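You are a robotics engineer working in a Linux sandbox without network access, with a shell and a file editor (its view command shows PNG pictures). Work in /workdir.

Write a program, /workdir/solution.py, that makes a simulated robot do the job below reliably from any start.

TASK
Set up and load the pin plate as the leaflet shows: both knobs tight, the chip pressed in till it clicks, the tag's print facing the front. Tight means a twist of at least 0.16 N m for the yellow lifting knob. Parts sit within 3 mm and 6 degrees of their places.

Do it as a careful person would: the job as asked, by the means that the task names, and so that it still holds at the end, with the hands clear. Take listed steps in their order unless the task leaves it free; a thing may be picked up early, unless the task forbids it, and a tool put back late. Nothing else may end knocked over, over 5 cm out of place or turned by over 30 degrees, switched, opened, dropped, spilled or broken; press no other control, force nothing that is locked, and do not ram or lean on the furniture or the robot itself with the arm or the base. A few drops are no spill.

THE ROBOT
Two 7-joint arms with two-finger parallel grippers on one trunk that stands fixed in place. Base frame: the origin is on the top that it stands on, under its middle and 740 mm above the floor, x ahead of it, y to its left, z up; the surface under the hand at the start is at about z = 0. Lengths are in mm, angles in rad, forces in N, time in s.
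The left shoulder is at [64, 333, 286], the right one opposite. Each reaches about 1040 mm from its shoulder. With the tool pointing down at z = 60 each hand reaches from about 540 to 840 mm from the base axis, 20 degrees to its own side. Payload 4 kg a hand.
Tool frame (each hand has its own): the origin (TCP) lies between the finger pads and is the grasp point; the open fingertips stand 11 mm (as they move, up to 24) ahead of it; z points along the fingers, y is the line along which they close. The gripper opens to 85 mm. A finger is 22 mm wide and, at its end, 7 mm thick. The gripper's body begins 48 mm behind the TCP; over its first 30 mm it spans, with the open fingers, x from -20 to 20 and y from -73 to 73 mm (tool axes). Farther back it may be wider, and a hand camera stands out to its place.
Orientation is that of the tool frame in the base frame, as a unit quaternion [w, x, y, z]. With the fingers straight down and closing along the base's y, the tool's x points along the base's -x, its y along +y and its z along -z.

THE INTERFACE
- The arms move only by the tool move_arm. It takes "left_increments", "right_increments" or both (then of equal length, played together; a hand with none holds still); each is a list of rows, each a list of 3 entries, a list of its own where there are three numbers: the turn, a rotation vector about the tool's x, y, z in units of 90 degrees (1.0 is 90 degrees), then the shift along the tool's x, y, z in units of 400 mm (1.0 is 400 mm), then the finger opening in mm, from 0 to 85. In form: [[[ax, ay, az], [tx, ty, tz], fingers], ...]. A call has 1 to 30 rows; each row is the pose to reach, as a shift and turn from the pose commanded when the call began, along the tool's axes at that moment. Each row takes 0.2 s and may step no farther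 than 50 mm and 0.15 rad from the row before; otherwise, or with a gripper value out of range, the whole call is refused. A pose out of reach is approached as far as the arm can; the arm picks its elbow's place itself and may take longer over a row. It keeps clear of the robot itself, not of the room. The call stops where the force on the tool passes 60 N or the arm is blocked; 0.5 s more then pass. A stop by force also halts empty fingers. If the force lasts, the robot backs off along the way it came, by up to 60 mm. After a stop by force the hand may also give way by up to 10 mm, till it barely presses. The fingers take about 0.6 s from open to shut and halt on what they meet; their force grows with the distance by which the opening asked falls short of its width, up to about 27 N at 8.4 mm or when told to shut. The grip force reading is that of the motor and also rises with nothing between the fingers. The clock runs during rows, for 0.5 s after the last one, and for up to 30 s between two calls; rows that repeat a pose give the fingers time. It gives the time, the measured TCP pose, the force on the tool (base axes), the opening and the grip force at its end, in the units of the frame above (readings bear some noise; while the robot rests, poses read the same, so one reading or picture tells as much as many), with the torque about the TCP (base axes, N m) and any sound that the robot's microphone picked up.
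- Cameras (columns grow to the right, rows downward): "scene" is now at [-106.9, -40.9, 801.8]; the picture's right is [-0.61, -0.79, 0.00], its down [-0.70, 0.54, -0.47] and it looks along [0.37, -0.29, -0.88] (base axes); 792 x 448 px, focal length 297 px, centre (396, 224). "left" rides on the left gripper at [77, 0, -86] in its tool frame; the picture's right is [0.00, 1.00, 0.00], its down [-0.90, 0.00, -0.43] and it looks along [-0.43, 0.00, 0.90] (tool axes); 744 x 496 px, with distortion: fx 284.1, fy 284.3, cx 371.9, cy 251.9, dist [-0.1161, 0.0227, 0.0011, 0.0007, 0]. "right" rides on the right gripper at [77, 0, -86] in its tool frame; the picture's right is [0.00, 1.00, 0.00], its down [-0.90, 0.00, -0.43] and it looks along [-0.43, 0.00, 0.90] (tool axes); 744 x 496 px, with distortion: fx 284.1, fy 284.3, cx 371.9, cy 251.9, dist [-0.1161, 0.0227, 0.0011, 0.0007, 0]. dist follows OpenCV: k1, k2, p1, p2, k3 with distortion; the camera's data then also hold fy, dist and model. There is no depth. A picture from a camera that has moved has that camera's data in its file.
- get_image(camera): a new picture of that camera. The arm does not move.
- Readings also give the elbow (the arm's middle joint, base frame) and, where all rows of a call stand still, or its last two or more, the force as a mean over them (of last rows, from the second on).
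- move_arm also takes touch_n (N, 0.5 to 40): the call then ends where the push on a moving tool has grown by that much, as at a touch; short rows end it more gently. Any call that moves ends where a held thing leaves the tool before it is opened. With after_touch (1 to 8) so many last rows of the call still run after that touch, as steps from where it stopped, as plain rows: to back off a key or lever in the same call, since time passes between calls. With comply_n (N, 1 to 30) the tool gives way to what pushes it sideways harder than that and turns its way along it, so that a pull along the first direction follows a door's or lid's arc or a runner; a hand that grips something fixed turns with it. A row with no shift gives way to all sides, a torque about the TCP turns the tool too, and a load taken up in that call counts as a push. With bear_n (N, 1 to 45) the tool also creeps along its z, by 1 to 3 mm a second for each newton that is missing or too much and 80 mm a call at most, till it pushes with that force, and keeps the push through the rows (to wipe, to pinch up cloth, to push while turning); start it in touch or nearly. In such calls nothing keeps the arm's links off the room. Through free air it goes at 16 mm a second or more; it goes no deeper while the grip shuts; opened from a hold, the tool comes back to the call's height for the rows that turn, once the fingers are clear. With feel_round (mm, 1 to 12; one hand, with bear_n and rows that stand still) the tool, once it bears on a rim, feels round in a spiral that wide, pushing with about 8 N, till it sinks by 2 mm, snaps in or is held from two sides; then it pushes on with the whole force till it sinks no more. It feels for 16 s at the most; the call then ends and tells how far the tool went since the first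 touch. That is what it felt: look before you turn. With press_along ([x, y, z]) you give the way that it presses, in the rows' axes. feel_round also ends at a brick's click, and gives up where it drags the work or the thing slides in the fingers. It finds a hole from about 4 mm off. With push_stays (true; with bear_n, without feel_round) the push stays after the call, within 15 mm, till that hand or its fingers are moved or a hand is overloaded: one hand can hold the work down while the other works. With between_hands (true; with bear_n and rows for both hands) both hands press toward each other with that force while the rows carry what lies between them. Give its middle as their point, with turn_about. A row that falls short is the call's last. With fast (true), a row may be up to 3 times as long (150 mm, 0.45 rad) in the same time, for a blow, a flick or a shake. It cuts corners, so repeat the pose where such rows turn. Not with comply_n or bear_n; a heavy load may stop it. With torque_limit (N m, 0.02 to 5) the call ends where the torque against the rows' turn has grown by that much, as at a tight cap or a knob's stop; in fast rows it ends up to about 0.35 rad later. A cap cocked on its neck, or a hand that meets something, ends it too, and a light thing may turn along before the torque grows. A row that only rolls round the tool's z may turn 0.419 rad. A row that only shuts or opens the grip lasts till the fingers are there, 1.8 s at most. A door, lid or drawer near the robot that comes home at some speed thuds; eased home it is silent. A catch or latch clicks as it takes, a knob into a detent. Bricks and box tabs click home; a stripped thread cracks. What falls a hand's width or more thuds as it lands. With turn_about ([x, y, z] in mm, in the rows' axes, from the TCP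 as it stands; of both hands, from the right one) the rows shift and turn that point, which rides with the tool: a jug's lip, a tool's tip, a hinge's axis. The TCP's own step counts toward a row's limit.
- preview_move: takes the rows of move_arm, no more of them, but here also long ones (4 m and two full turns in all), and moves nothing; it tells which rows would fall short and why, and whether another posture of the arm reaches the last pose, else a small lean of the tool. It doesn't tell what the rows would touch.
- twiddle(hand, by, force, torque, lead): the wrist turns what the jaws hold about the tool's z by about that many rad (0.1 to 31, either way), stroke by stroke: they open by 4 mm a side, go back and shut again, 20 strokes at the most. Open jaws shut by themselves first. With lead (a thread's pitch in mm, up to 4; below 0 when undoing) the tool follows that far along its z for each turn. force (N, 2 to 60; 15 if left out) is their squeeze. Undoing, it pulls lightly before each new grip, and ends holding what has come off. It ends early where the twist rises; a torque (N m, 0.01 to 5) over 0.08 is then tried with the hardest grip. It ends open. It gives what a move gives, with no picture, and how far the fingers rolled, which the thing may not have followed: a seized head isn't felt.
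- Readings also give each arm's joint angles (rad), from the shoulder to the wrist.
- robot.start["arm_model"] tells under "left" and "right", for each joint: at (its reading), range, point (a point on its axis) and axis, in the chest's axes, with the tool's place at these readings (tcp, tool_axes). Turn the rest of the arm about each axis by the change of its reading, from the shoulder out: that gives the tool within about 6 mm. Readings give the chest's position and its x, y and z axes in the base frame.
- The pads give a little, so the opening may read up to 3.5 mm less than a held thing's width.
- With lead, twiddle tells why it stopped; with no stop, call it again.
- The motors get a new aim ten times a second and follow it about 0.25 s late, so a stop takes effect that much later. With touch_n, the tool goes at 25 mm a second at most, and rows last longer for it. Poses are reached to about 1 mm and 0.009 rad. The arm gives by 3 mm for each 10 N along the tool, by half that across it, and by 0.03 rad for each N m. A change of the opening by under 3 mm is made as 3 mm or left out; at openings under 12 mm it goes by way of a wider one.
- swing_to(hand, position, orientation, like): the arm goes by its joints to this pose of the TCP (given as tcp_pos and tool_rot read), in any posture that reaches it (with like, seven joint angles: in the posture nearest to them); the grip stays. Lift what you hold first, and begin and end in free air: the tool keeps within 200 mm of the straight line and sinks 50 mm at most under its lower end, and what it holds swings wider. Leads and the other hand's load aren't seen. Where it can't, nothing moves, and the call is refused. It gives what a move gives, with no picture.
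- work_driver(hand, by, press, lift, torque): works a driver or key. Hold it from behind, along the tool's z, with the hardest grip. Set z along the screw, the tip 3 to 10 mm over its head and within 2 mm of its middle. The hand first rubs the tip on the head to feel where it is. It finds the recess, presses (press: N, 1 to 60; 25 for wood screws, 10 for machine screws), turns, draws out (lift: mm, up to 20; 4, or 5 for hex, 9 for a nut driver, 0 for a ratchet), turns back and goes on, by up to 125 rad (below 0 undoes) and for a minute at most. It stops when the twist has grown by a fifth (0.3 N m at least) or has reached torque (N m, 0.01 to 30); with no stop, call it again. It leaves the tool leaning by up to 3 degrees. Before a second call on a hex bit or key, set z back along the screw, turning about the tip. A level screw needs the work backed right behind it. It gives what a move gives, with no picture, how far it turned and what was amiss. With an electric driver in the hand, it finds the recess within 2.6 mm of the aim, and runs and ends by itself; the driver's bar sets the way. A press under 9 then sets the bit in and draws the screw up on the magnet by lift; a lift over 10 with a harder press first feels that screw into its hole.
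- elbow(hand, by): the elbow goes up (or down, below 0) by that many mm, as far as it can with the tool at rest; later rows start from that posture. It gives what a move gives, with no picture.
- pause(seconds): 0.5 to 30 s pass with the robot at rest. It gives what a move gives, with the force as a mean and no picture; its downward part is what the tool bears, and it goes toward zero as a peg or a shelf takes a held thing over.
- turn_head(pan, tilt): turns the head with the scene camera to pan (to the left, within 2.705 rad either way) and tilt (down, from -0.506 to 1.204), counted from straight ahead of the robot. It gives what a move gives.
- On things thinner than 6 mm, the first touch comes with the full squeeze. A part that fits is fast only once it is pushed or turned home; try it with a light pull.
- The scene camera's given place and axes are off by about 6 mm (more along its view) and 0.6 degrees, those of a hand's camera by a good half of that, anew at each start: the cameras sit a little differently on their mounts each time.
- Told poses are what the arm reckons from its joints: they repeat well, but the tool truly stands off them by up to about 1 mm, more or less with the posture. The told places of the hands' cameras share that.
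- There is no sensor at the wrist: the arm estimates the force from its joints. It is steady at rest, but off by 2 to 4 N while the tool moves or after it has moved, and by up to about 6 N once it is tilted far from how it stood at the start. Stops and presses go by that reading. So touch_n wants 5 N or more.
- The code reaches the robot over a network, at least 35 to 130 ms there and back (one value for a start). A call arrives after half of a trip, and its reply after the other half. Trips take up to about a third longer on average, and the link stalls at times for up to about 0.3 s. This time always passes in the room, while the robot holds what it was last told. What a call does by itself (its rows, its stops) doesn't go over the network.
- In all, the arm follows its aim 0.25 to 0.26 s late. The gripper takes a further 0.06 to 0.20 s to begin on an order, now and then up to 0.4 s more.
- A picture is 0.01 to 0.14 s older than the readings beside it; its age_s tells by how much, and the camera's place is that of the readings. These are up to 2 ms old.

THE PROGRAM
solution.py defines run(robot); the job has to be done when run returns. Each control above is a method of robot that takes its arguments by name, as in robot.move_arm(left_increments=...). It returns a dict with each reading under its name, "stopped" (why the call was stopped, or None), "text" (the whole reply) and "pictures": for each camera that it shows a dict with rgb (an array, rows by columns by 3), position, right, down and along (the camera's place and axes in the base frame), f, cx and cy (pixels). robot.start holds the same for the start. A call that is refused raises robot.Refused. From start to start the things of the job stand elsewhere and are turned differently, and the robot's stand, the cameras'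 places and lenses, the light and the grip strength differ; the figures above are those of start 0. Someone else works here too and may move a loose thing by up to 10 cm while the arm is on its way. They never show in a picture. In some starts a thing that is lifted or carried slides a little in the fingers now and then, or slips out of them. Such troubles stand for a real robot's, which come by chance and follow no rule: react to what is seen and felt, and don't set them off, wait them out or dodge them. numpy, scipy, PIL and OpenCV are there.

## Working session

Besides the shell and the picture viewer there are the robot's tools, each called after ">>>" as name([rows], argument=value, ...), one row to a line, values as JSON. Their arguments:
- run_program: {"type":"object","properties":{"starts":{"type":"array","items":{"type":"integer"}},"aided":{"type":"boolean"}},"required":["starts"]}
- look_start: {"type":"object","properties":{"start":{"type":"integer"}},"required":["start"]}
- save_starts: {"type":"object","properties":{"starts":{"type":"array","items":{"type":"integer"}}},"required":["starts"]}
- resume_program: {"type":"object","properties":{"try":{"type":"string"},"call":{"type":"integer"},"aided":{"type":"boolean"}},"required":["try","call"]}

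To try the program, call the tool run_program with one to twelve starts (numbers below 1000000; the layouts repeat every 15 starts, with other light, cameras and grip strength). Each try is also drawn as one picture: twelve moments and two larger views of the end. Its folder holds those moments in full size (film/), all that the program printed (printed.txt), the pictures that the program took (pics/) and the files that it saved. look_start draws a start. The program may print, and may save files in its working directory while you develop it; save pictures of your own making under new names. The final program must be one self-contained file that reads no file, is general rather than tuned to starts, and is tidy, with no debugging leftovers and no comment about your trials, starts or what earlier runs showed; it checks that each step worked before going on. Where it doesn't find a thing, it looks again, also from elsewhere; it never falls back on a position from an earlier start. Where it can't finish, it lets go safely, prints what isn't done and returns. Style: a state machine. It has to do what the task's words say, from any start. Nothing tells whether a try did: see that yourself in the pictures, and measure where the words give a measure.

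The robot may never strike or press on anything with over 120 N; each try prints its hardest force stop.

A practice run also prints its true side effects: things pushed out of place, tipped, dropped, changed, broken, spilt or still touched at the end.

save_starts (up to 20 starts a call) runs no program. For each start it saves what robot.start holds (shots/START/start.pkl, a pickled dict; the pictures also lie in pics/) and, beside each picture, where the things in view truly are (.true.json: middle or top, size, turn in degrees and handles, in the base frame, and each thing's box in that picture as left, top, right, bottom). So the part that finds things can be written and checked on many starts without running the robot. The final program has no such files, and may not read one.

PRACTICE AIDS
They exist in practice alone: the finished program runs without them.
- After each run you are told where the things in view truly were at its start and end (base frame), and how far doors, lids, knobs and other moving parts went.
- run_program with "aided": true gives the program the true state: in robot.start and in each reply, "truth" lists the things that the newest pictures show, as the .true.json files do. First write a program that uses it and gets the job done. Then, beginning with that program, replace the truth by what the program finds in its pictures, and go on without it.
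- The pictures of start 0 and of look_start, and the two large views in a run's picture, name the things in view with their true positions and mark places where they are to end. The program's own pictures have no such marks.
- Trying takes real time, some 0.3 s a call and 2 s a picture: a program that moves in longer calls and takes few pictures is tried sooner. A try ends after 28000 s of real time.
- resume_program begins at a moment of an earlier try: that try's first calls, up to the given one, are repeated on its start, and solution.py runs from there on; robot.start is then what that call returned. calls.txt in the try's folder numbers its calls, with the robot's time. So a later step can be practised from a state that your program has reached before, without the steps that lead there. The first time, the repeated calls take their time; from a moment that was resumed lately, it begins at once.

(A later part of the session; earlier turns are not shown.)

```bash
cd /workdir && cat src/40_view.py src/42_plate.py src/46_bench.py
```

```text
# ------------------------------------------------------------------ vision

class View:
    """A picture with its camera. `told` is the camera's pose as the robot gives it."""

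    def __init__(self, picture, hand, mount):
        self.side = hand.side
        self.rgb = np.asarray(picture["rgb"], np.float32)
        self.focal = vec(picture["f"], picture.get("fy", picture["f"]))
        self.centre = vec(picture["cx"], picture["cy"])
        self.dist = np.array(picture.get("dist", np.zeros(5)), float)
        axes = np.array([picture["right"], picture["down"], picture["along"]], float).T
        self.told = np.array(picture["position"], float), Rotation.from_matrix(axes).as_matrix()
        self.correct(mount)
        self.free = np.zeros(self.rgb.shape[:2], np.uint8)
        self.free[2:-2, 2:-2] = 1
        self.holes = np.zeros((0, 3)), np.zeros((0, 2))
        balls = hand_balls(hand.opening)
        middles = carry(balls, hand.pos, hand.axes)
        for (u, v), radius, depth in zip(self.project(middles), balls[:, 3], (middles - self.origin) @ self.axes[:, 2]):
            if depth > 25 and abs(u) < 2000 and abs(v) < 2000:
                cv2.circle(self.free, (round(u), round(v)), round(self.focal[0] * (radius + 1) / depth), 0, -1)

    @cached_property
    def edges(self):
        """Each pixel's edge as a vector at twice the angle of its normal, of length 0 to 1."""
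        tone = cv2.GaussianBlur(np.log(self.rgb + 25), (0, 0), 0.8)
        gx, gy = cv2.Sobel(tone, -1, 1, 0) / 8, cv2.Sobel(tone, -1, 0, 1) / 8
        steep = np.sqrt((gx ** 2 + gy ** 2).sum(-1)) + 1e-6
        doubled = np.dstack([(gx ** 2 - gy ** 2).sum(-1), 2 * (gx * gy).sum(-1)])
        return doubled * (self.free / (steep * (steep + 0.06)))[..., None]

    @cached_property
    def tints(self):
        """How much redder, bluer and lighter than the bench's wood each pixel is, as logarithms."""
        r, g, b = np.moveaxis(np.log(cv2.GaussianBlur(self.rgb, (0, 0), 0.8) + 5), -1, 0)
        tints = np.dstack([r - g, b - g, g])
        values, shown = self.sample(grid(*WORK_AREA, 6.0, 0.0), tints)
        red, blue, light = np.moveaxis(values, -1, 0)
        wooden = shown & (red > 0.08) & (red - blue > 0.3) & (blue > -0.6) & (light > 4.2)
        return tints - (np.median(values[wooden], 0) if wooden.sum() > 50 else vec(0.2, -0.3, 5.0))

    def correct(self, error):
        """Places the camera by a shift and a turn in its own axes."""
        origin, axes = self.told
        self.origin, self.axes = origin + axes @ error[:3], axes @ turn(error[3:])

    def project(self, points):
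        """Pixels of points; those behind the camera or far aside land outside the picture."""
        seen = (np.asarray(points) - self.origin) @ self.axes
        depth = np.maximum(seen[..., 2], 1e-3)
        x, y = np.clip(seen[..., 0] / depth, -9, 9), np.clip(seen[..., 1] / depth, -9, 9)
        k1, k2, p1, p2, k3 = self.dist
        r2 = x * x + y * y
        near = np.minimum(r2, 4.5)
        scale = 1 + near * (k1 + near * (k2 + near * k3))
        bent = np.stack([x * scale + 2 * p1 * x * y + p2 * (r2 + 2 * x * x),
                         y * scale + 2 * p2 * x * y + p1 * (r2 + 2 * y * y)], -1)
        return bent * self.focal + self.centre

    def sample(self, points, image=None):
        """The picture's values at points (rows, columns, 3), and which of them it shows."""
        pixels = self.project(points).astype(np.float32)
        values = cv2.remap(self.rgb if image is None else image, pixels, None, cv2.INTER_LINEAR)
        return values, cv2.remap(self.free, pixels, None, cv2.INTER_NEAREST) > 0


def grid(low, high, step, z):
    """Points of a level grid; rows run along x and columns along y."""
    x, y = np.meshgrid(np.arange(low[0], high[0] + step / 2, step),
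                       np.arange(low[1], high[1] + step / 2, step), indexing="ij")
    return np.stack([x, y, np.full_like(x, z, float)], -1)


def ring_kernel(inner, outer):
    size = int(np.ceil(outer)) + 1
    r = np.hypot(*np.mgrid[-size:size + 1, -size:size + 1])
    kernel = (np.clip(outer - r + 0.5, 0, 1) - np.clip(inner - r + 0.5, 0, 1) * (inner > 0)).astype(np.float32)
    return kernel / kernel.sum()


def peaks(score, least, apart):
    """Rows and columns of the local maxima over `least`, the best first."""
    top = cv2.dilate(score, np.ones((2 * apart + 1,) * 2, np.uint8))
    found = np.argwhere((score >= top) & (score > least))
    return found[np.argsort(-score[tuple(found.T)])]


# ------------------------------------------- finding the plate by its holes

def hole_score(view, points, step):
    """How much each point of a level grid looks like the middle of a hole."""
    values, shown = view.sample(points)
    grey = values.mean(-1)
    inner = cv2.filter2D(grey, -1, ring_kernel((HOLE_RADIUS - 1.6) / step, HOLE_RADIUS / step))
    outer = cv2.filter2D(grey, -1, ring_kernel(HOLE_RADIUS / step, (HOLE_RADIUS + 1.6) / step))
    size = int(2 * (HOLE_RADIUS + 1.6) / step)
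    return (outer - inner) / (outer + 10) * cv2.erode(shown.astype(np.uint8), np.ones((size, size), np.uint8))


def match_plate(view):
    """Searches a view for the plate's pattern of holes. Notes the holes that fit, and gives the plate or None."""
    points = grid(*WORK_AREA, 1.0, PLATE_TOP)
    found = points[tuple(peaks(hole_score(view, points, 1.0), 0.15, 5)[:70].T)]
    spots, model = found[:, :2] @ (1, 1j), PLATE_HOLES[:, :2] @ (1, 1j)
    first, second = np.array(list(itertools.permutations(range(len(model)), 2))).T
    spans = model[second] - model[first]
    most, plate = 11, None
    for a, b in itertools.combinations(spots[:30], 2):
        alike = np.abs(np.abs(spans) - abs(b - a)) < 0.06 * abs(b - a)
        if abs(b - a) < 90 or not alike.any():
            continue
        spin = (b - a) / spans[alike]
        origin = a - spin * model[first[alike]]
        apart = np.abs((origin[:, None] + spin[:, None] * model)[..., None] - spots)
        fits = apart.min(-1) < 2.2
        best = fits.sum(-1).argmax()
        if fits[best].sum() > most:
            most = fits[best].sum()
            plate = Plate(vec(origin[best].real, origin[best].imag, 0), np.angle(spin[best]))
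            view.holes = PLATE_HOLES[fits[best]], view.project(found[apart[best].argmin(-1)[fits[best]]])
    return plate


def spot_holes(view, plate, holes, search):
    """Those of the holes (x, y, z in the plate's frame) that the view shows, and their pixels."""
    step, margin = 0.4, 16
    half = search + margin * step
    patch = grid((-half, -half), (half, half), step, 0.0)
    seen, pixels = [], []
    for hole in holes:
        middle = plate.at(hole[:2], hole[2])
        sight = view.origin - middle
        if sight[2] < 0.5 * norm(sight):
            continue
        score = hole_score(view, middle + patch, step)[margin:-margin, margin:-margin]
        i, j = np.unravel_index(score.argmax(), score.shape)
        if score[i, j] > 0.15 and 0 < i < len(score) - 1 and 0 < j < len(score) - 1:
            shift = vec(summit(score[i - 1:i + 2, j]), summit(score[i, j - 1:j + 2]), 0) * step
            seen.append(hole)
            pixels.append(view.project(middle + patch[i + margin, j + margin] + shift))
    return np.reshape(seen, (-1, 3)), np.reshape(pixels, (-1, 2))


def summit(three):
    """Where a parabola through three neighbouring values peaks."""
    return (three[0] - three[2]) / min(2 * (three[0] + three[2] - 2 * three[1]), -1e-9)


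MOUNT_SPREAD = vec(3, 3, 5, 0.007, 0.007, 0.007)
POSTURE_SPREAD = vec(0.5, 0.5, 0.5, 0.001, 0.001, 0.001)
PIXEL_SPREAD = 0.2


def misfit(view, plate, error):
    view.correct(error)
    holes, pixels = view.holes
    return (view.project(plate.at(holes[:, :2], holes[:, 2])) - pixels).ravel() / PIXEL_SPREAD


def calibrate(views, plate, mounts):
    """Fits the plate and each hand camera's place on its mount to the holes spotted in the views."""
    views = [view for view in views if len(view.holes[0]) >= 4]

    def unpack(x):
        return Plate(x[:3], x[3]), dict(zip(SIDES, x[4:16].reshape(2, 6) * MOUNT_SPREAD)), x[16:].reshape(-1, 6)

    def residuals(x):
        plate, mounts, postures = unpack(x)
        fits = [misfit(view, plate, mounts[view.side] + own * POSTURE_SPREAD) for view, own in zip(views, postures)]
        return np.concatenate([soften(np.concatenate(fits)), x[4:], [x[2] / 1.0]])

    guess = [plate.origin, [plate.yaw], *(mounts[side] / MOUNT_SPREAD for side in SIDES), np.zeros(6 * len(views))]
    return unpack(least_squares(residuals, np.concatenate(guess), x_scale="jac", max_nfev=40).x)[:2]


def soften(residuals):
    """Lets far-off residuals count for little in a least-squares fit."""
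    return np.sign(residuals) * np.sqrt(4 * np.log1p(residuals ** 2 / 4))


def settle(view, plate, mount):
    """Places a view's camera by its mount and, where it shows enough holes, by those."""
    own = np.zeros(6)
    if len(view.holes[0]) >= 4:
        own = least_squares(lambda x: np.r_[soften(misfit(view, plate, mount + x * POSTURE_SPREAD)), x], own).x
    view.correct(mount + own * POSTURE_SPREAD)


# ------------------------------------------------ the bench and the leaflet

MAP_STEP = 2.0
LEAFLET_LEAN, LEAFLET_LENGTH = np.radians(27), 320.0


def wooden(red, blue, light):
    return (np.abs(red) < 0.09) & (np.abs(blue) < 0.14) & (light > -0.8)


def leaflet_box(edge, yaw, half_width):
    """The leaflet as a box that leans back from the middle of its lower edge."""
    axes = about(2, yaw) @ about(1, -LEAFLET_LEAN)
    return edge + axes @ vec(-70, 0, LEAFLET_LENGTH / 2), (70, half_width, LEAFLET_LENGTH / 2), axes


class Bench:
    """A map of the bench top: where a part may be, where it is bare, and where the leaflet stands."""

    def __init__(self, views, plate, columns):
        self.points = grid(*WORK_AREA, MAP_STEP, plate.origin[2])
        wood = share(views, self.points, wooden)
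        top = np.zeros(wood.shape, np.uint8)
        solid = cv2.erode((wood > 0.4).astype(np.uint8), np.ones((3, 3), np.uint8))
        cv2.fillConvexPoly(top, cv2.convexHull(cv2.findNonZero(solid)), 1)
        self.open = top > 0
        for column in columns:
            self.open &= norm(self.points[..., :2] - column[:2]) > 48
        self.leaflet = self._find_leaflet(wood > 0.15)
        if self.leaflet:
            edge, yaw, half_width = self.leaflet
            local = (self.points - edge) @ about(2, yaw)
            self.open &= (local[..., 0] > 0) | (np.abs(local[..., 1]) > half_width)
        bare = np.pad((wood > 0.4) & self.open, 1).astype(np.uint8)
        self.room = MAP_STEP * cv2.distanceTransform(cv2.medianBlur(bare, 5) * np.pad(top, 1), cv2.DIST_L2, 5)[1:-1, 1:-1]

    def _find_leaflet(self, wood):
        """The longest straight border with wood before it and none behind: its middle, yaw and half length."""
        middle = self.points[0, wood.shape[1] // 2]
        best = 200.0, None
        for yaw in np.radians(np.arange(-20, 20.5, 0.5)):
            strip = middle + grid((0, -600), (220, 600), MAP_STEP, 0.0) @ about(2, yaw).T
            cells = np.moveaxis((strip[..., :2] - WORK_AREA[0]) / MAP_STEP, -1, 0)
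            seen = map_coordinates(wood.astype(np.float32), cells, order=1, cval=1.0)
            border = (seen[4:] - seen[:-4]) * (cells[0, :-4] > 0)
            row = border.sum(-1).argmax()
            if MAP_STEP * border[row].sum() > best[0]:
                runs, _ = label(cv2.blur(seen[max(row - 3, 0)][None], (5, 1))[0] < 0.5)
                along = strip[row + 2, runs == np.bincount(runs, border[row] * (runs > 0)).argmax()]
                best = MAP_STEP * border[row].sum(), (along.mean(0), yaw, norm(along[-1] - along[0]) / 2 + 8)
        return best[1]

    def bare_spots(self, parts):
        """Roomy places, well apart, to set a part down on."""
        room = self.room.copy()
        for part in parts:
            room = np.minimum(room, norm(self.points[..., :2] - part.middle[:2]) - part.kind.length / 2).astype(np.float32)
        spots = []
        while room.max() > 38:
            i, j = np.unravel_index(room.argmax(), room.shape)
            cv2.circle(room, (int(j), int(i)), int(70 / MAP_STEP), 0, -1)
            spots.append(self.points[i, j])
        return spots
```

```bash
cd /workdir && cat src/44_parts.py
```

```text
# ----------------------------------------- finding parts by their outlines

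# How well an outline has to agree for a part to have stayed where it was put, to be seen, and to be certain.
STAYED, SEEN, CERTAIN = 0.21, 0.33, 0.42
COLOURS = {
    PIN: lambda red, blue, light: light < -0.55,
    TAG: lambda red, blue, light: (red < -0.28) & (blue < 0.18),
    CHIP: lambda red, blue, light: (blue > 0.47) & (light > -0.9),
    KNOB: lambda red, blue, light: (blue < -0.3) & (blue < -0.5 - 1.8 * red),
    BRASS: lambda red, blue, light: (blue < -0.2) & (blue > -0.65 - 1.8 * red),
    ALUMINIUM: lambda red, blue, light: (red < -0.1) & (blue > 0.15) & (blue < 0.45) & (light > -0.6),
}


def in_sight(points, eye, parts, margin):
    """Whether the line from each point to `eye` misses all the parts by a margin."""
    line = points + np.multiply.outer(np.arange(0, 140, 5), unit(eye - points))
    hidden = np.zeros(points.shape[:-1], bool)
    for part in parts:
        hidden |= part.contains(line, margin).any(0)
    return ~hidden


def outline(part, eye, plate):
    """The ends (n, 2, 3) of short pieces of the part's edges, as far as they are in sight from `eye`."""
    kind = part.kind
    if kind is TAG:
        corners = np.array(list(itertools.product((-kind.radius, kind.radius), (-TAG_WIDTH / 2, TAG_WIDTH / 2), (0, kind.length))))
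        lines = [(a, b) for a, b in itertools.combinations(corners, 2) if (a != b).sum() == 1]
        chains = []
    else:
        x, y, _ = (eye - part.foot) @ part.frame
        aside = np.arccos(min(kind.radius / max(np.hypot(x, y), 1e-6), 1))
        lines = [(r * out + z * UP, next_r * out + next_z * UP)
                 for out in level(np.arctan2(y, x) + vec(-aside, aside))
                 for (z, r), (next_z, next_r) in zip(kind.profile, kind.profile[1:]) if next_z > z]
        chains = [r * level(np.linspace(0, 2 * np.pi, 25)) + z * UP for z, r in kind.profile]
    chains += [np.linspace(a, b, int(norm(b - a) / 3) + 2) for a, b in lines]
    ends = part.foot + np.concatenate([np.stack([chain[:-1], chain[1:]], 1) for chain in chains]) @ part.frame.T
    middles = ends.mean(1)
    sight = middles + unit(eye - middles) * vec(1.5, 3, 5, 8, 12, 18, 25, 35)[:, None, None]
    return ends[~part.contains(sight, -0.35).any(0) & (middles[:, 2] > plate.floor(middles) - 2)]


def blanked(view, parts, plate):
    """A copy of the view in which these parts are blanked out."""
    cover = np.zeros_like(view.free)
    for part in parts:
        pixels = view.project(outline(part, view.origin, plate)).reshape(-1, 2)
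        if len(pixels) and unit(part.middle - view.origin) @ view.axes[:, 2] > 0.4:
            cv2.fillConvexPoly(cover, cv2.convexHull(pixels.round().astype(np.int32)), 1)
    rest = copy.copy(view)
    rest.free = view.free * (1 - cv2.dilate(cover, np.ones((5, 5), np.uint8)))
    rest.edges, rest.tints = view.edges * rest.free[..., None], view.tints
    return rest


def agreement(part, views, plate, motions=np.zeros((1, 6))):
    """How well (up to 1) the part's outline lies on edges in the views,
    after each small motion: a shift, and a turn about its middle."""
    total, weight = np.zeros(len(motions)), 30.0
    for view in views:
        u, v = view.project(part.middle)
        if not (0 < u < view.free.shape[1] and 0 < v < view.free.shape[0]):
            continue
        ends = outline(part, view.origin, plate)
        if not len(ends):
            continue
        middles = ends.mean(1)
        pixels = view.project(middles)
        du, dv = (view.project(ends[:, 1]) - view.project(ends[:, 0])).T
        length = np.hypot(du, dv) + 1e-6
        flows = [*np.eye(3), *(np.cross(axis, middles - part.middle) for axis in np.eye(3))]
        slopes = np.stack([view.project(middles + 0.01 * flow) - pixels for flow in flows]) / 0.01
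        edges = cv2.remap(view.edges, (pixels + np.tensordot(motions, slopes, 1)).astype(np.float32), None, cv2.INTER_LINEAR)
        total += edges[..., 0] @ ((dv ** 2 - du ** 2) / length) - edges[..., 1] @ (2 * du * dv / length)
        weight += length @ view.sample(middles[None])[1][0]
    return total / weight


def fit(part, views, plate, shifts, spin=np.zeros(3), passes=2):
    """Moves a part till its outline suits the views best: either way along each of the
    vectors `shifts`, and by the turn `spin`. Gives the part, and its agreement."""
    ways = np.array([(*shift, 0, 0, 0) for shift in shifts] + [(0, 0, 0, *spin)], float)
    step = min(1.3 * norm(view.origin - part.middle) / view.focal[0] for view in views)
    for last in np.arange(passes) == 1:
        counts = np.ceil((norm(ways[:, :3]) + norm(ways[:, 3:]) * part.kind.length / 2) / step).astype(int)
        shares = itertools.product(*(np.arange(-count, count + 1) / max(count, 1) for count in counts))
        motions = np.array(list(shares)) @ ways
        scores = agreement(part, views, plate, motions)
        weights = np.maximum(scores - scores.max() + 0.08 * last + 1e-9, 0)
        part = part.moved(*np.average(motions, 0, weights).reshape(2, 3))
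        ways, step = 2.5 * ways / np.maximum(counts, 2.5)[:, None], step / 2.5
    return part, scores.max()


def fit_resting(part, views, plate, reach, passes=2):
    """Fits a part that may slide and turn on the top that it rests on."""
    round_from_above = part.kind is not TAG and part.on_end and not part.leaning
    return fit(part, views, plate, reach * np.eye(3)[:2], UP * (0.0 if round_from_above else 0.13), passes)


def fit_free(part, views, plate, spreads=(6, 6, 4, 3, 2, 1.5, 1, 0.5)):
    """Fits a part that may be askew in any way, by random motions of these sizes in turn."""
    kind, random = part.kind, np.random.default_rng(0)
    for spread in spreads:
        motions = random.normal(0, spread, (1000, 6)) * random.uniform(0, 1, (1000, 1)) * np.repeat((1, 2 / kind.length), 3)
        scores = agreement(part, views, plate, motions)
        part = part.moved(*motions[scores.argmax()].reshape(2, 3))
    if kind is TAG:
        return part, scores.max()
    x, y, z = -part.axis if len(kind.profile) == 2 and part.axis[2] < 0 else part.axis
    tilt = np.arctan2(np.hypot(x, y), z)
    square = np.round(tilt / (np.pi / 2)) * np.pi / 2
    frame = about(2, np.arctan2(y, x)) @ about(1, square if abs(tilt - square) < 4 / kind.length else tilt)
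    return centred(kind, part.middle, frame), scores.max()


def above_floor(part, plate):
    return part.middle[2] > plate.floor(part.middle) + part.kind.radius - 2.5


def second_look(part, score, views, plate):
    """The part as it was fitted or, where that suits the views clearly better, askew."""
    if score > 0.5:
        return part
    askew, better = fit_free(part, views, plate)
    plausible = norm(askew.middle - part.middle) < 0.35 * part.kind.length and above_floor(askew, plate)
    return askew if askew.tilt > 0.18 and plausible and better > max(score + 0.1, CERTAIN) else part


def resting(kind, lying):
    """The ways that a part can rest on a flat top: the height of its middle, and its frames."""
    ends = (0.0, np.pi) if len(kind.profile) > 2 else (0.0,)
    headings = np.arange(0, np.pi, np.pi / 12) if lying or kind is TAG else (0.0,)
    frames = [about(2, heading) @ about(1, end - lying * np.pi / 2) for heading in headings for end in ends]
    return kind.radius if lying else kind.length / 2, frames


def share(views, points, colour, doubt=0.0):
    """Of the views that show each point, and `doubt` more, the share in which it has a colour."""
    votes, count = 0.0, doubt
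    for view in views:
        tints, shown = view.sample(points, view.tints)
        votes, count = votes + shown * colour(*np.moveaxis(tints, -1, 0)), count + shown
    return (votes / np.maximum(count, 2)).astype(np.float32)


def seeds(kind, height, views, plate, bench):
    """Places where the middle of such a part may be at this height over the floor, the likeliest first."""
    points = bench.points + (plate.floor(bench.points) + height)[..., None] * UP
    votes = share(views, points + max(height - 5, 0) * UP, COLOURS[kind])
    core = cv2.blur(votes, (max(int(kind.radius / MAP_STEP), 2),) * 2)
    rank = core + cv2.GaussianBlur(votes, (0, 0), 6 / MAP_STEP) - 0.5 * cv2.GaussianBlur(votes, (0, 0), 30 / MAP_STEP)
    rank[(core < 0.55) | ~bench.open] = 0
    while rank.max() > 0:
        i, j = np.unravel_index(rank.argmax(), rank.shape)
        cv2.circle(rank, (int(j), int(i)), int(13 / MAP_STEP), 0, -1)
        yield points[i, j]


def overlap(a, b):
    return a.contains(b.balls()[:, :3], 0.5 * b.kind.radius).any()


def best_pose(kind, spot, views, plate, postures):
    """The resting pose near a spot that suits the views best, and its agreement."""
    finds = []
    for height, frames in (resting(kind, lying) for lying in postures):
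        middle = vec(*spot[:2], plate.floor(spot) + height)
        finds += [fit(centred(kind, middle, frame), views, plate, 9 * np.eye(3)[:2], passes=1)
                  for frame in frames]
    return max(finds, key=lambda find: find[1])


def search(kind, count, views, plate, bench, known):
    """Up to `count` parts of a kind that rest on the bench, the plate or a rack, besides those known."""
    views, finds = [blanked(view, known, plate) for view in views], []
    for lying, most in ((False, 400), (True, 100)):
        for seed in itertools.islice(seeds(kind, resting(kind, lying)[0], views, plate, bench), most):
            certain = [part for part, score in finds if score > CERTAIN]
            if len(certain) >= count:
                break
            if any(part.contains(seed, 4) for part in known + certain):
                continue
            part, score = best_pose(kind, seed, views, plate, [lying])
            if score > 0.75 * SEEN and not any(overlap(other, part) for other in known + certain):
                finds.append(fit_resting(best_pose(kind, part.middle, views, plate, [False, True])[0], views, plate, 2))
    parts = []
    for part, score in sorted(finds, key=lambda find: -find[1]):
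        if score > SEEN and len(parts) < count and not any(overlap(other, part) for other in known + parts):
            parts.append(second_look(part, score, views, plate))
    return parts


def blobs(kind, views, plate, bench):
    """Places at any height where the views agree on a lump of the kind's colour, the likeliest first."""
    steps = vec(5, MAP_STEP, MAP_STEP)
    points = bench.points + np.arange(3, 100, steps[0])[:, None, None, None] * UP
    votes = np.stack([share(views, layer, COLOURS[kind], 3) ** 3 for layer in points])
    votes *= bench.open & (points[..., 2] > plate.floor(bench.points))
    size = max(0.7 * kind.radius, 4)
    rank = gaussian_filter(votes, size / steps, mode="constant") - 2 * gaussian_filter(votes, 3 * size / steps, mode="constant")
    tops = (rank == maximum_filter(rank, 7)) & (rank > 0.02)
    return points[tops][np.argsort(-rank[tops])]


def search_askew(kind, views, plate, bench, known):
    """A part that leans on something or lies on top of other parts: a list of one, or of none."""
    views, finds = [blanked(view, known, plate) for view in views], []
    for spot in blobs(kind, views, plate, bench)[:6]:
        near = sorted(views, key=lambda view: norm(view.origin - spot))[:8]
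        rough = [fit_free(centred(kind, spot, frame), near, plate, (8, 6, 4)) for frame in Rotation.random(60, 0).as_matrix()]
        fine = [fit_free(part, views, plate) for part, _ in sorted(rough, key=lambda find: -find[1])[:4]]
        finds += [(part, score) for part, score in fine
                  if score > SEEN and above_floor(part, plate) and not any(overlap(other, part) for other in known)]
        if any(score > CERTAIN for _, score in finds):
            break
    return [part for part, _ in sorted(finds, key=lambda find: -find[1])[:1]]


def lettering(tag, views):
    """How plainly the tag's front shows a line of white print under its head; 0 if that face is out of sight."""
    y, z = np.meshgrid(np.arange(-15, 15.5), vec(29.5, 35, 38, 43.5))
    points = tag.foot + np.stack([np.full_like(y, TAG.radius), y, z], -1) @ tag.frame.T
    contrasts = []
    for view in views:
        tints, shown = view.sample(points, view.tints)
        green = COLOURS[TAG](*np.moveaxis(tints, -1, 0))
        if unit(view.origin - tag.middle) @ tag.frame[:, 0] > 0.2 and shown.all() and green[[0, -1]].mean() > 0.6:
            contrasts.append((tints[..., 0] + tints[..., 2]).mean(-1) @ vec(-0.5, 0.5, 0.5, -0.5))
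    return np.mean(contrasts) if contrasts else 0.0


def read_tag(tag, views):
    """The tag with its frame set by its print, as far as the views show that."""
    turns = [about(2, a) @ about(0, b) for a in (0, np.pi) for b in np.arange(4) * np.pi / 2]
    variants = [tag.moved(np.zeros(3), tag.frame @ turn_of(t)) for t in turns]
    scores = [lettering(variant, views) for variant in variants]
    if max(scores) > max(scores[0], 0.03) + 0.05:
        return variants[np.argmax(scores)]
    return variants[4] if tag.frame[2, 0] > 0.9 and scores[0] < 0.05 else tag
```

```bash
cd /workdir && cat src/50_cell.py
```

```text
# ------------------------------------------- the robot, and what it knows

CAMERA = vec(77, 0, -86)
# A camera's place, and the tool's heading and lean in degrees.
PARKING = {"right": ((120, -770, 420), 270, 0), "left": ((330, 400, 420), 180, 0)}
LOOKOUTS = {
    "right": (((80, -660, 400), 180, 5), ((50, -570, 380), 250, 0), ((340, -400, 330), 350, 0),
              ((350, -230, 330), 20, -10), ((330, -480, 250), 300, -10), ((290, -700, 390), 330, 0)),
    "left": (((130, -110, 380), 180, 5), ((230, -280, 300), 230, 20), ((310, -60, 390), 330, 5)),
}
LEANS = np.radians(np.arange(-180, 180, 11.25))
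TIP_LEANS = np.radians(np.arange(-20, 21, 5))
STROKE = np.pi


@dataclass
class Station:
    """A tool pose at a part or its place, and the posture that is `rise` above it."""
    cost: float
    hand: Hand
    pos: np.ndarray
    axes: np.ndarray
    rise: float
    above: np.ndarray

    def cost_from(self, q):
        return self.cost + travel_cost(q, self.above)

    def resembles(self, other):
        return self.hand is other.hand and norm(self.pos - other.pos) < 25 and np.trace(self.axes.T @ other.axes) > 2.85


@dataclass
class Transfer:
    """One hand's way to take a part to a goal in one grip."""
    cost: float
    part: Part
    goal: Goal
    grasp: Grasp
    opening: float
    pick: Station
    place: Station
    setbacks: int = 0

    @property
    def gripped(self):
        return max(self.grasp.width - 4, 1) < self.pick.hand.opening < self.grasp.width + 2.5


@dataclass
class Drag:
    """A way to drag a part along, with the shut fingertips on top of it."""
    part: Part
    station: Station
    shift: np.ndarray


class Cell:
    """The two arms, and the room as last seen."""

    def __init__(self, robot):
        self.readings = dict(robot.start)
        self.hands = {side: Hand(robot, self.readings, side) for side in SIDES}
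        self.mounts = {side: np.zeros(6) for side in SIDES}
        self.plate, self.bench = None, None
        self.parts, self.shunned, self.holds = [], [], {}
        self.random = np.random.default_rng(0)
        self.parking = {side: self.viewpoint(hand, *PARKING[side], alone=True) for side, hand in self.hands.items()}

    def partner(self, hand):
        return self.hands[SIDES[1 - SIDES.index(hand.side)]]

    @property
    def travel_height(self):
        return max([60.0] + [part.span[1] for part in self.parts]) + 18

    def planner(self, hand, without=None, other=None):
        """A planner for one arm, with the other arm in the posture `other`."""
        columns, fixtures, things = Obstacles(), Obstacles(), Obstacles()
        for shoulder in (each.arm.shoulder for each in self.hands.values()):
            columns.capsule(shoulder * (1, 1, 0), shoulder, COLUMN_RADIUS)
        fixtures.box((70, 0, -50), (360, 1000, 50), np.eye(3))
        # The robot's mast and head, the wall, and the neighbouring job.
        things.post((0, 0), 52, 85)
        things.box((15, 0, 95), (68, 35, 22), np.eye(3))
        things.capsule((0, 0, 100), (-150, 0, 740), 35)
        things.capsule((-130, 0, 790), (-130, 0, 790), 110)
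        things.box((-390, 0, 500), (100, 1500, 1000), np.eye(3))
        things.box((70, 600, 0), (360, 600 - WORK_AREA[1][1], 150), np.eye(3))
        # Until the leaflet is found, the whole back of the bench is kept clear for it.
        things.box(*leaflet_box(*(self.bench and self.bench.leaflet or (vec(30, -400, 0), 0.0, 500))))
        if self.plate:
            blocks = [((0, 0), PLATE_HALF, PLATE_TOP), ((0, 0), (10, 182), 8)]
            blocks += [(stud, (4, 4), STUD_TOP) for stud in STUDS]
            blocks += [(rack, half, top) for rack in RACKS for half, top in ((RACK_HALF, RACK_TOP), ((9, 52), 8))]
            for middle, half, top in blocks:
                fixtures.box(self.plate.at(middle, 0), (*half, top), about(2, self.plate.yaw))
        for part in self.parts:
            if part is not without:
                part.block(things)
        if other is not None:
            for capsule in self.partner(hand).capsules(other):
                things.capsule(*capsule)
        return Planner(hand.arm, columns, fixtures, things, self.travel_height)

    # ---- going places

    def go(self, hand, q, balls, load=None):
        planner = self.planner(hand, load, self.partner(hand).joints)
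        path = load and planner.path(hand.joints, q, balls, True) or planner.path(hand.joints, q, balls, False)
        if not path:
            raise Setback(f"the {hand.side} arm has no clear way")
        for posture in path:
            hand.swing(posture)

    def viewpoint(self, hand, camera, heading, lean, alone=False):
        """An easy posture that has the hand's camera at a place, or None."""
        offsets = vec(-30, -20, -10, 0, 10, 20, 30)
        axes = tool_axes(np.radians(heading + offsets), np.radians(np.full(len(offsets), lean)))
        planner = self.planner(hand, other=None if alone else self.partner(hand).joints)
        cost, pose, q = planner.postures(vec(*camera) - axes @ CAMERA, axes, hand_balls(85))
        cost = cost + travel_cost(q, hand.joints) + 0.1 * np.maximum(np.abs(offsets[pose]) - 10, 0)
        easy = (q[:, 5] > 0) & (planner.link_gap(q) > 15) if len(q) else []
        return q[easy][cost[easy].argmin()] if np.any(easy) else None

    def park(self, hand):
        q = self.parking[hand.side]
        if norm(hand.arm.forward(q)[0][7] - hand.pos) > 10:
            self.go(hand, q, hand_balls(hand.opening))

    def arrive(self, station, opening):
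        """Brings an empty hand over a station, with the other arm out of the way."""
        if not station:
            raise Setback("neither hand can get there")
        hand = station.hand
        self.park(self.partner(hand))
        hand.grip(opening)
        self.go(hand, station.above, hand_balls(opening))

    # ---- looking

    def picture(self, hand):
        """A view with its camera where the arm reckons it, so that what it shows is right for that arm."""
        return View(hand.call("get_image", camera=hand.side)["pictures"][hand.side], hand, self.mounts[hand.side])

    def anchor(self, view):
        """Places a view's camera by those of the plate's holes that no part hides."""
        holes = self.plate.at(PLATE_HOLES[:, :2], PLATE_HOLES[:, 2])
        view.holes = spot_holes(view, self.plate, PLATE_HOLES[in_sight(holes, view.origin, self.parts, 7)], 3.0)
        settle(view, self.plate, self.mounts[view.side])
        return view

    def bias(self, hand, point):
        """How far the arm's own reckoning of a point on the plate is off, as its camera shows."""
        view = self.picture(hand)
        origin, axes = view.origin, view.axes
        self.anchor(view)
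        return origin + axes @ view.axes.T @ (point - view.origin) - point

    def look_around(self, stray, focus):
        """Views of the whole work area, from places up to `stray` away
        from the usual lookouts, and from close around `focus` if it is given."""
        views = []
        for side, first in zip(SIDES, (0, 45)):
            hand = self.hands[side]
            self.park(self.partner(hand))
            hand.grip(85)
            headings = range(first, 360, 90) if focus is not None else ()
            close = [(vec(*focus[:2], 220) + 85 * level(np.radians(heading)), heading, 0) for heading in headings]
            for camera, heading, lean in [*LOOKOUTS[side], *close]:
                away = stray * self.random.uniform(-1, 1, (6, 4)) * np.linspace(1, 0, 6)[:, None]
                options = (self.viewpoint(hand, camera + off[:3] * (1, 1, 0.4), heading + 0.6 * off[3], lean) for off in away)
                q = next((q for q in options if q is not None), None)
                if q is not None:
                    self.go(hand, q, hand_balls(85))
                    views.append(self.picture(hand))
        if not self.plate:
            self._find_plate(views)
        for view in views:
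            view.correct(self.mounts[view.side])
            self.anchor(view)
        self.bench = Bench(views, self.plate, [np.zeros(3), self.hands["right"].arm.root])
        return views

    def _find_plate(self, views):
        matches = [(match_plate(view), len(view.holes[0])) for view in views]
        plate, holes = max(matches, key=lambda match: match[1], default=(None, 0))
        if not holes:
            raise Setback("the plate is not in sight")
        plate, mounts = calibrate(views, plate, self.mounts)
        for view in views:
            view.correct(mounts[view.side])
            view.holes = spot_holes(view, plate, PLATE_HOLES, 3.0)
        if min(sum(len(view.holes[0]) for view in views if view.side == side) for side in SIDES) < 30:
            raise Setback("too few of the plate's holes are in sight")
        self.plate, self.mounts = calibrate(views, plate, mounts)

    # ---- planning the work

    def stations(self, hand, part, pos, axes, balls, rise, roll=0.0):
        """The ways to have a hand at any of these poses at a part, with the other arm parked.
        Those that resemble one which has failed cost more."""
        planner = self.planner(hand, part, self.parking[self.partner(hand).side])
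        stations = [Station(cost, hand, pos[pose], axes[pose], rise, q)
                    for cost, pose, q in zip(*planner.postures(pos, axes, balls, rise, roll))]
        for station in stations:
            station.cost += 3 * sum(station.resembles(other) for other in self.shunned)
        return stations

    def tip_station(self, part, point, width, opening, leans=(0.0,), roll=0.0):
        """The easiest way to bring either hand's fingertips, as they stand at `width`, down to a point at a part, or None."""
        options = []
        for hand, lean in itertools.product(self.hands.values(), leans):
            axes = tool_axes(HEADINGS, np.full(len(HEADINGS), lean))
            pos = point - axes @ vec(-PAD_HALF_WIDTH * np.sign(lean), 0, fingertip(width))
            for station in self.stations(hand, part, pos, axes, hand_balls(opening), self.travel_height + 4 - point[2], roll):
                options.append((station.cost_from(hand.joints) + 4 * abs(lean), station))
        return min(options, key=lambda option: option[0], default=(0, None))[1]

    def holding(self, hand, without, grasp, opening, spot, roll=0.0):
        """The stations at which a hand would hold a part at a spot. They are kept in `holds` till the room changes."""
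        key = hand, without, opening, roll, *np.r_[grasp.part.foot, grasp.part.frame.flat, spot.foot, spot.frame.flat].round(2)
        if key not in self.holds:
            balls = np.r_[hand_balls(opening), hand_balls(grasp.width)]
            lowest = (spot.balls()[:, 2] - spot.balls()[:, 3]).min()
            self.holds[key] = self.stations(hand, without, *grasp.poses(spot), balls, self.travel_height + 2 - lowest, roll)
        return self.holds[key]

    def grasps(self, part, goal, cramped):
        """The holds that suit a part both where it is and at a goal."""
        stands = (part, self.plate.floor(part.middle)), (goal.entry if goal.screwed else goal.place, goal.ground)
        if part.leaning and part.kind is not TAG and goal.depth > 5:
            return []
        # A tag is taken by its edges if it lies or is to be laid down, and else by its faces.
        by_faces = not (part.lying or goal.place.lying)
        headings = vec(0, np.pi) + np.pi / 2 * by_faces if part.kind is TAG else (0.0,)
        frames = [tool_axes(heading, lean).T for lean in ([0.0] if goal.screwed else LEANS) for heading in headings]
        if cramped and not part.on_end:
            frames += [tool_axes(0.0, lean).T @ about(0, end) for lean in LEANS for end in (-np.pi / 2, np.pi / 2)]
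        return [grasp for frame in frames for grasp in make_grasps(part.kind, frame, stands, cramped)]

    def plan(self, parts, goal, cramped=False):
        """The easiest transfer of any of these parts to a goal in one grip, or None."""
        offers = []
        for part in parts:
            for grasp, play in itertools.product(self.grasps(part, goal, cramped), (12, 6, 4) if cramped else (12, 6)):
                leans = vec(*(grasp.poses(spot)[1][0, 2, 0] for spot in (part, goal.entry)))
                handicap = 0.6 * np.abs(leans).sum() + 1.5 * max(-leans[0], 0) + 0.15 * grasp.shy + 0.15 * (12 - play)
                offers += [(handicap, part, grasp, grasp.width + play, hand) for hand in self.hands.values()]
        best, least = None, np.inf
        for handicap, part, grasp, opening, hand in sorted(offers, key=lambda offer: offer[0]):
            if handicap + 0.5 > least:
                break
            if len(parts) == 1 and not self.holding(hand, part, grasp, opening, part):
                continue
            in_the_way = part if norm(part.middle - goal.place.middle) < 100 else None
            places = self.holding(hand, in_the_way, grasp, opening, goal.entry, goal.screwed * STROKE / 2)
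            hopeful = places and handicap + 0.5 + min(place.cost for place in places) < least
            picks = hopeful and self.holding(hand, part, grasp, opening, part)
            if not picks:
                continue
            costs = (np.array([pick.cost_from(hand.joints) for pick in picks])[:, None] + [place.cost for place in places] + handicap
                     + travel_cost(np.array([pick.above for pick in picks])[:, None], np.array([place.above for place in places])))
            if costs.min() < least:
                i, j = np.unravel_index(costs.argmin(), costs.shape)
                best, least = Transfer(costs.min(), part, goal, grasp, opening, picks[i], places[j]), costs.min()
        return best

    def halts(self, part, upright):
        """Free places where a part can be left, upright or on its side: in a rack, or on the bench, well in reach."""
        kind, root = part.kind, self.hands["right"].arm.root
        others = [other for other in self.parts if other is not part]
        for rack in rack_places(self.plate):
            if rack.place.kind is kind and not any(overlap(rack.place, other) for other in others):
                if upright:
                    yield rack
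                elif kind is TAG:
                    yield from (Goal(0, rack.place.moved(UP, side * rack.place.frame[:, 0]), rack.ground) for side in (-np.pi / 2, np.pi / 2))
        if upright and kind is TAG:
            return
        tipped = about(1, -np.copysign(np.pi / 2, part.frame[2, 0]))
        frames, height = ([np.eye(3)], kind.length / 2) if upright else (about(2, np.arange(4) * np.pi / 2) @ tipped, kind.radius)
        spots = sorted(self.bench.bare_spots(others), key=lambda spot: abs(norm(spot - root) - 330) + 0.6 * abs(spot[0] - 260))
        for spot, frame in itertools.product(spots[:6], frames):
            yield Goal(0, centred(kind, spot + height * UP, frame), spot[2])

    @contextmanager
    def supposing(self, part, *instead):
        """Lets plans be made as if the part were elsewhere, or gone."""
        kept = self.parts, self.holds
        self.parts, self.holds = [other for other in self.parts if other is not part] + list(instead), {}
        try:
            yield
        finally:
            self.parts, self.holds = kept

    def relay(self, part, goal):
        """The first of up to three transfers that bring a part to a goal, or None."""
        def leads_on(halt, goals):
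            with self.supposing(part, halt.place):
                return any(self.plan([halt.place], onward) for onward in goals)

        stands = list(itertools.islice((halt for halt in self.halts(part, True) if leads_on(halt, [goal])), 4))
        sides = list(self.halts(part, False)) if stands else []
        for cramped, halt in itertools.product((False, True), stands + sides):
            first = self.plan([part], halt, cramped)
            if first and (halt in stands or leads_on(halt, [goal, *stands])):
                return first
        return None

    def drag(self, part):
        """The drag that leaves a lying part with the most room around it, or None."""
        station = part.lying and self.tip_station(part, vec(*part.middle[:2], part.span[1]), 0, 0, TIP_LEANS)
        if not station:
            return None
        planner, floor = self.planner(station.hand, part), self.plate.floor(part.middle)
        cloud = grid(part.middle - 56, part.middle + 56, 2.0, part.middle[2]).reshape(-1, 3)
        sunk = cloud * (1, 1, 0) + (floor + min(part.kind.radius, 5)) * UP
        body, around = sunk[part.contains(cloud, -1.0)], sunk[part.contains(cloud, 18)]
        shares = np.linspace(0, 1, 13)[:, None]
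        best, least = None, planner.solid(around).mean() - 0.01
        for length, way in itertools.product((14, 28, 42, 56, 80), level(HEADINGS)):
            # A round part rolls, and so follows only half of what the fingers do across it.
            shift = length * way
            across = (shift - part.axis * (part.axis @ shift)) * (1, 1, 0) * (part.kind is not TAG)
            moved, end = shift - across / 2, part.middle + shift
            inside = (end > CARRY_SPACE[0]).all() and (end < CARRY_SPACE[1]).all() and self.plate.floor(end) == floor
            crowd = planner.solid(around + moved).mean() + 0.0003 * length
            if norm(across) < 15 and inside and crowd < least:
                touching = planner.solid(body + (shares * moved)[:, None]).sum(-1)
                if touching.max() <= touching[0] and planner.fits(station.pos + shares * shift, station.axes, hand_balls(0)).all():
                    best, least = Drag(part, station, shift), crowd
        return best

    def make_room(self, part, goal, movable):
        """A transfer that takes away one of the `movable` parts which keeps the fingers from this one, or None."""
        near = sorted(movable, key=lambda other: norm(other.middle - part.middle) - other.kind.radius)
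        for other in [other for other in near if other is not part and norm(other.middle - part.middle) < 90][:4]:
            with self.supposing(other):
                helps = self.relay(part, goal)
            for halt in self.halts(other, True) if helps else ():
                transfer = norm(halt.place.middle - part.middle) > 100 and self.plan([other], halt)
                if transfer:
                    return transfer
        return None
```

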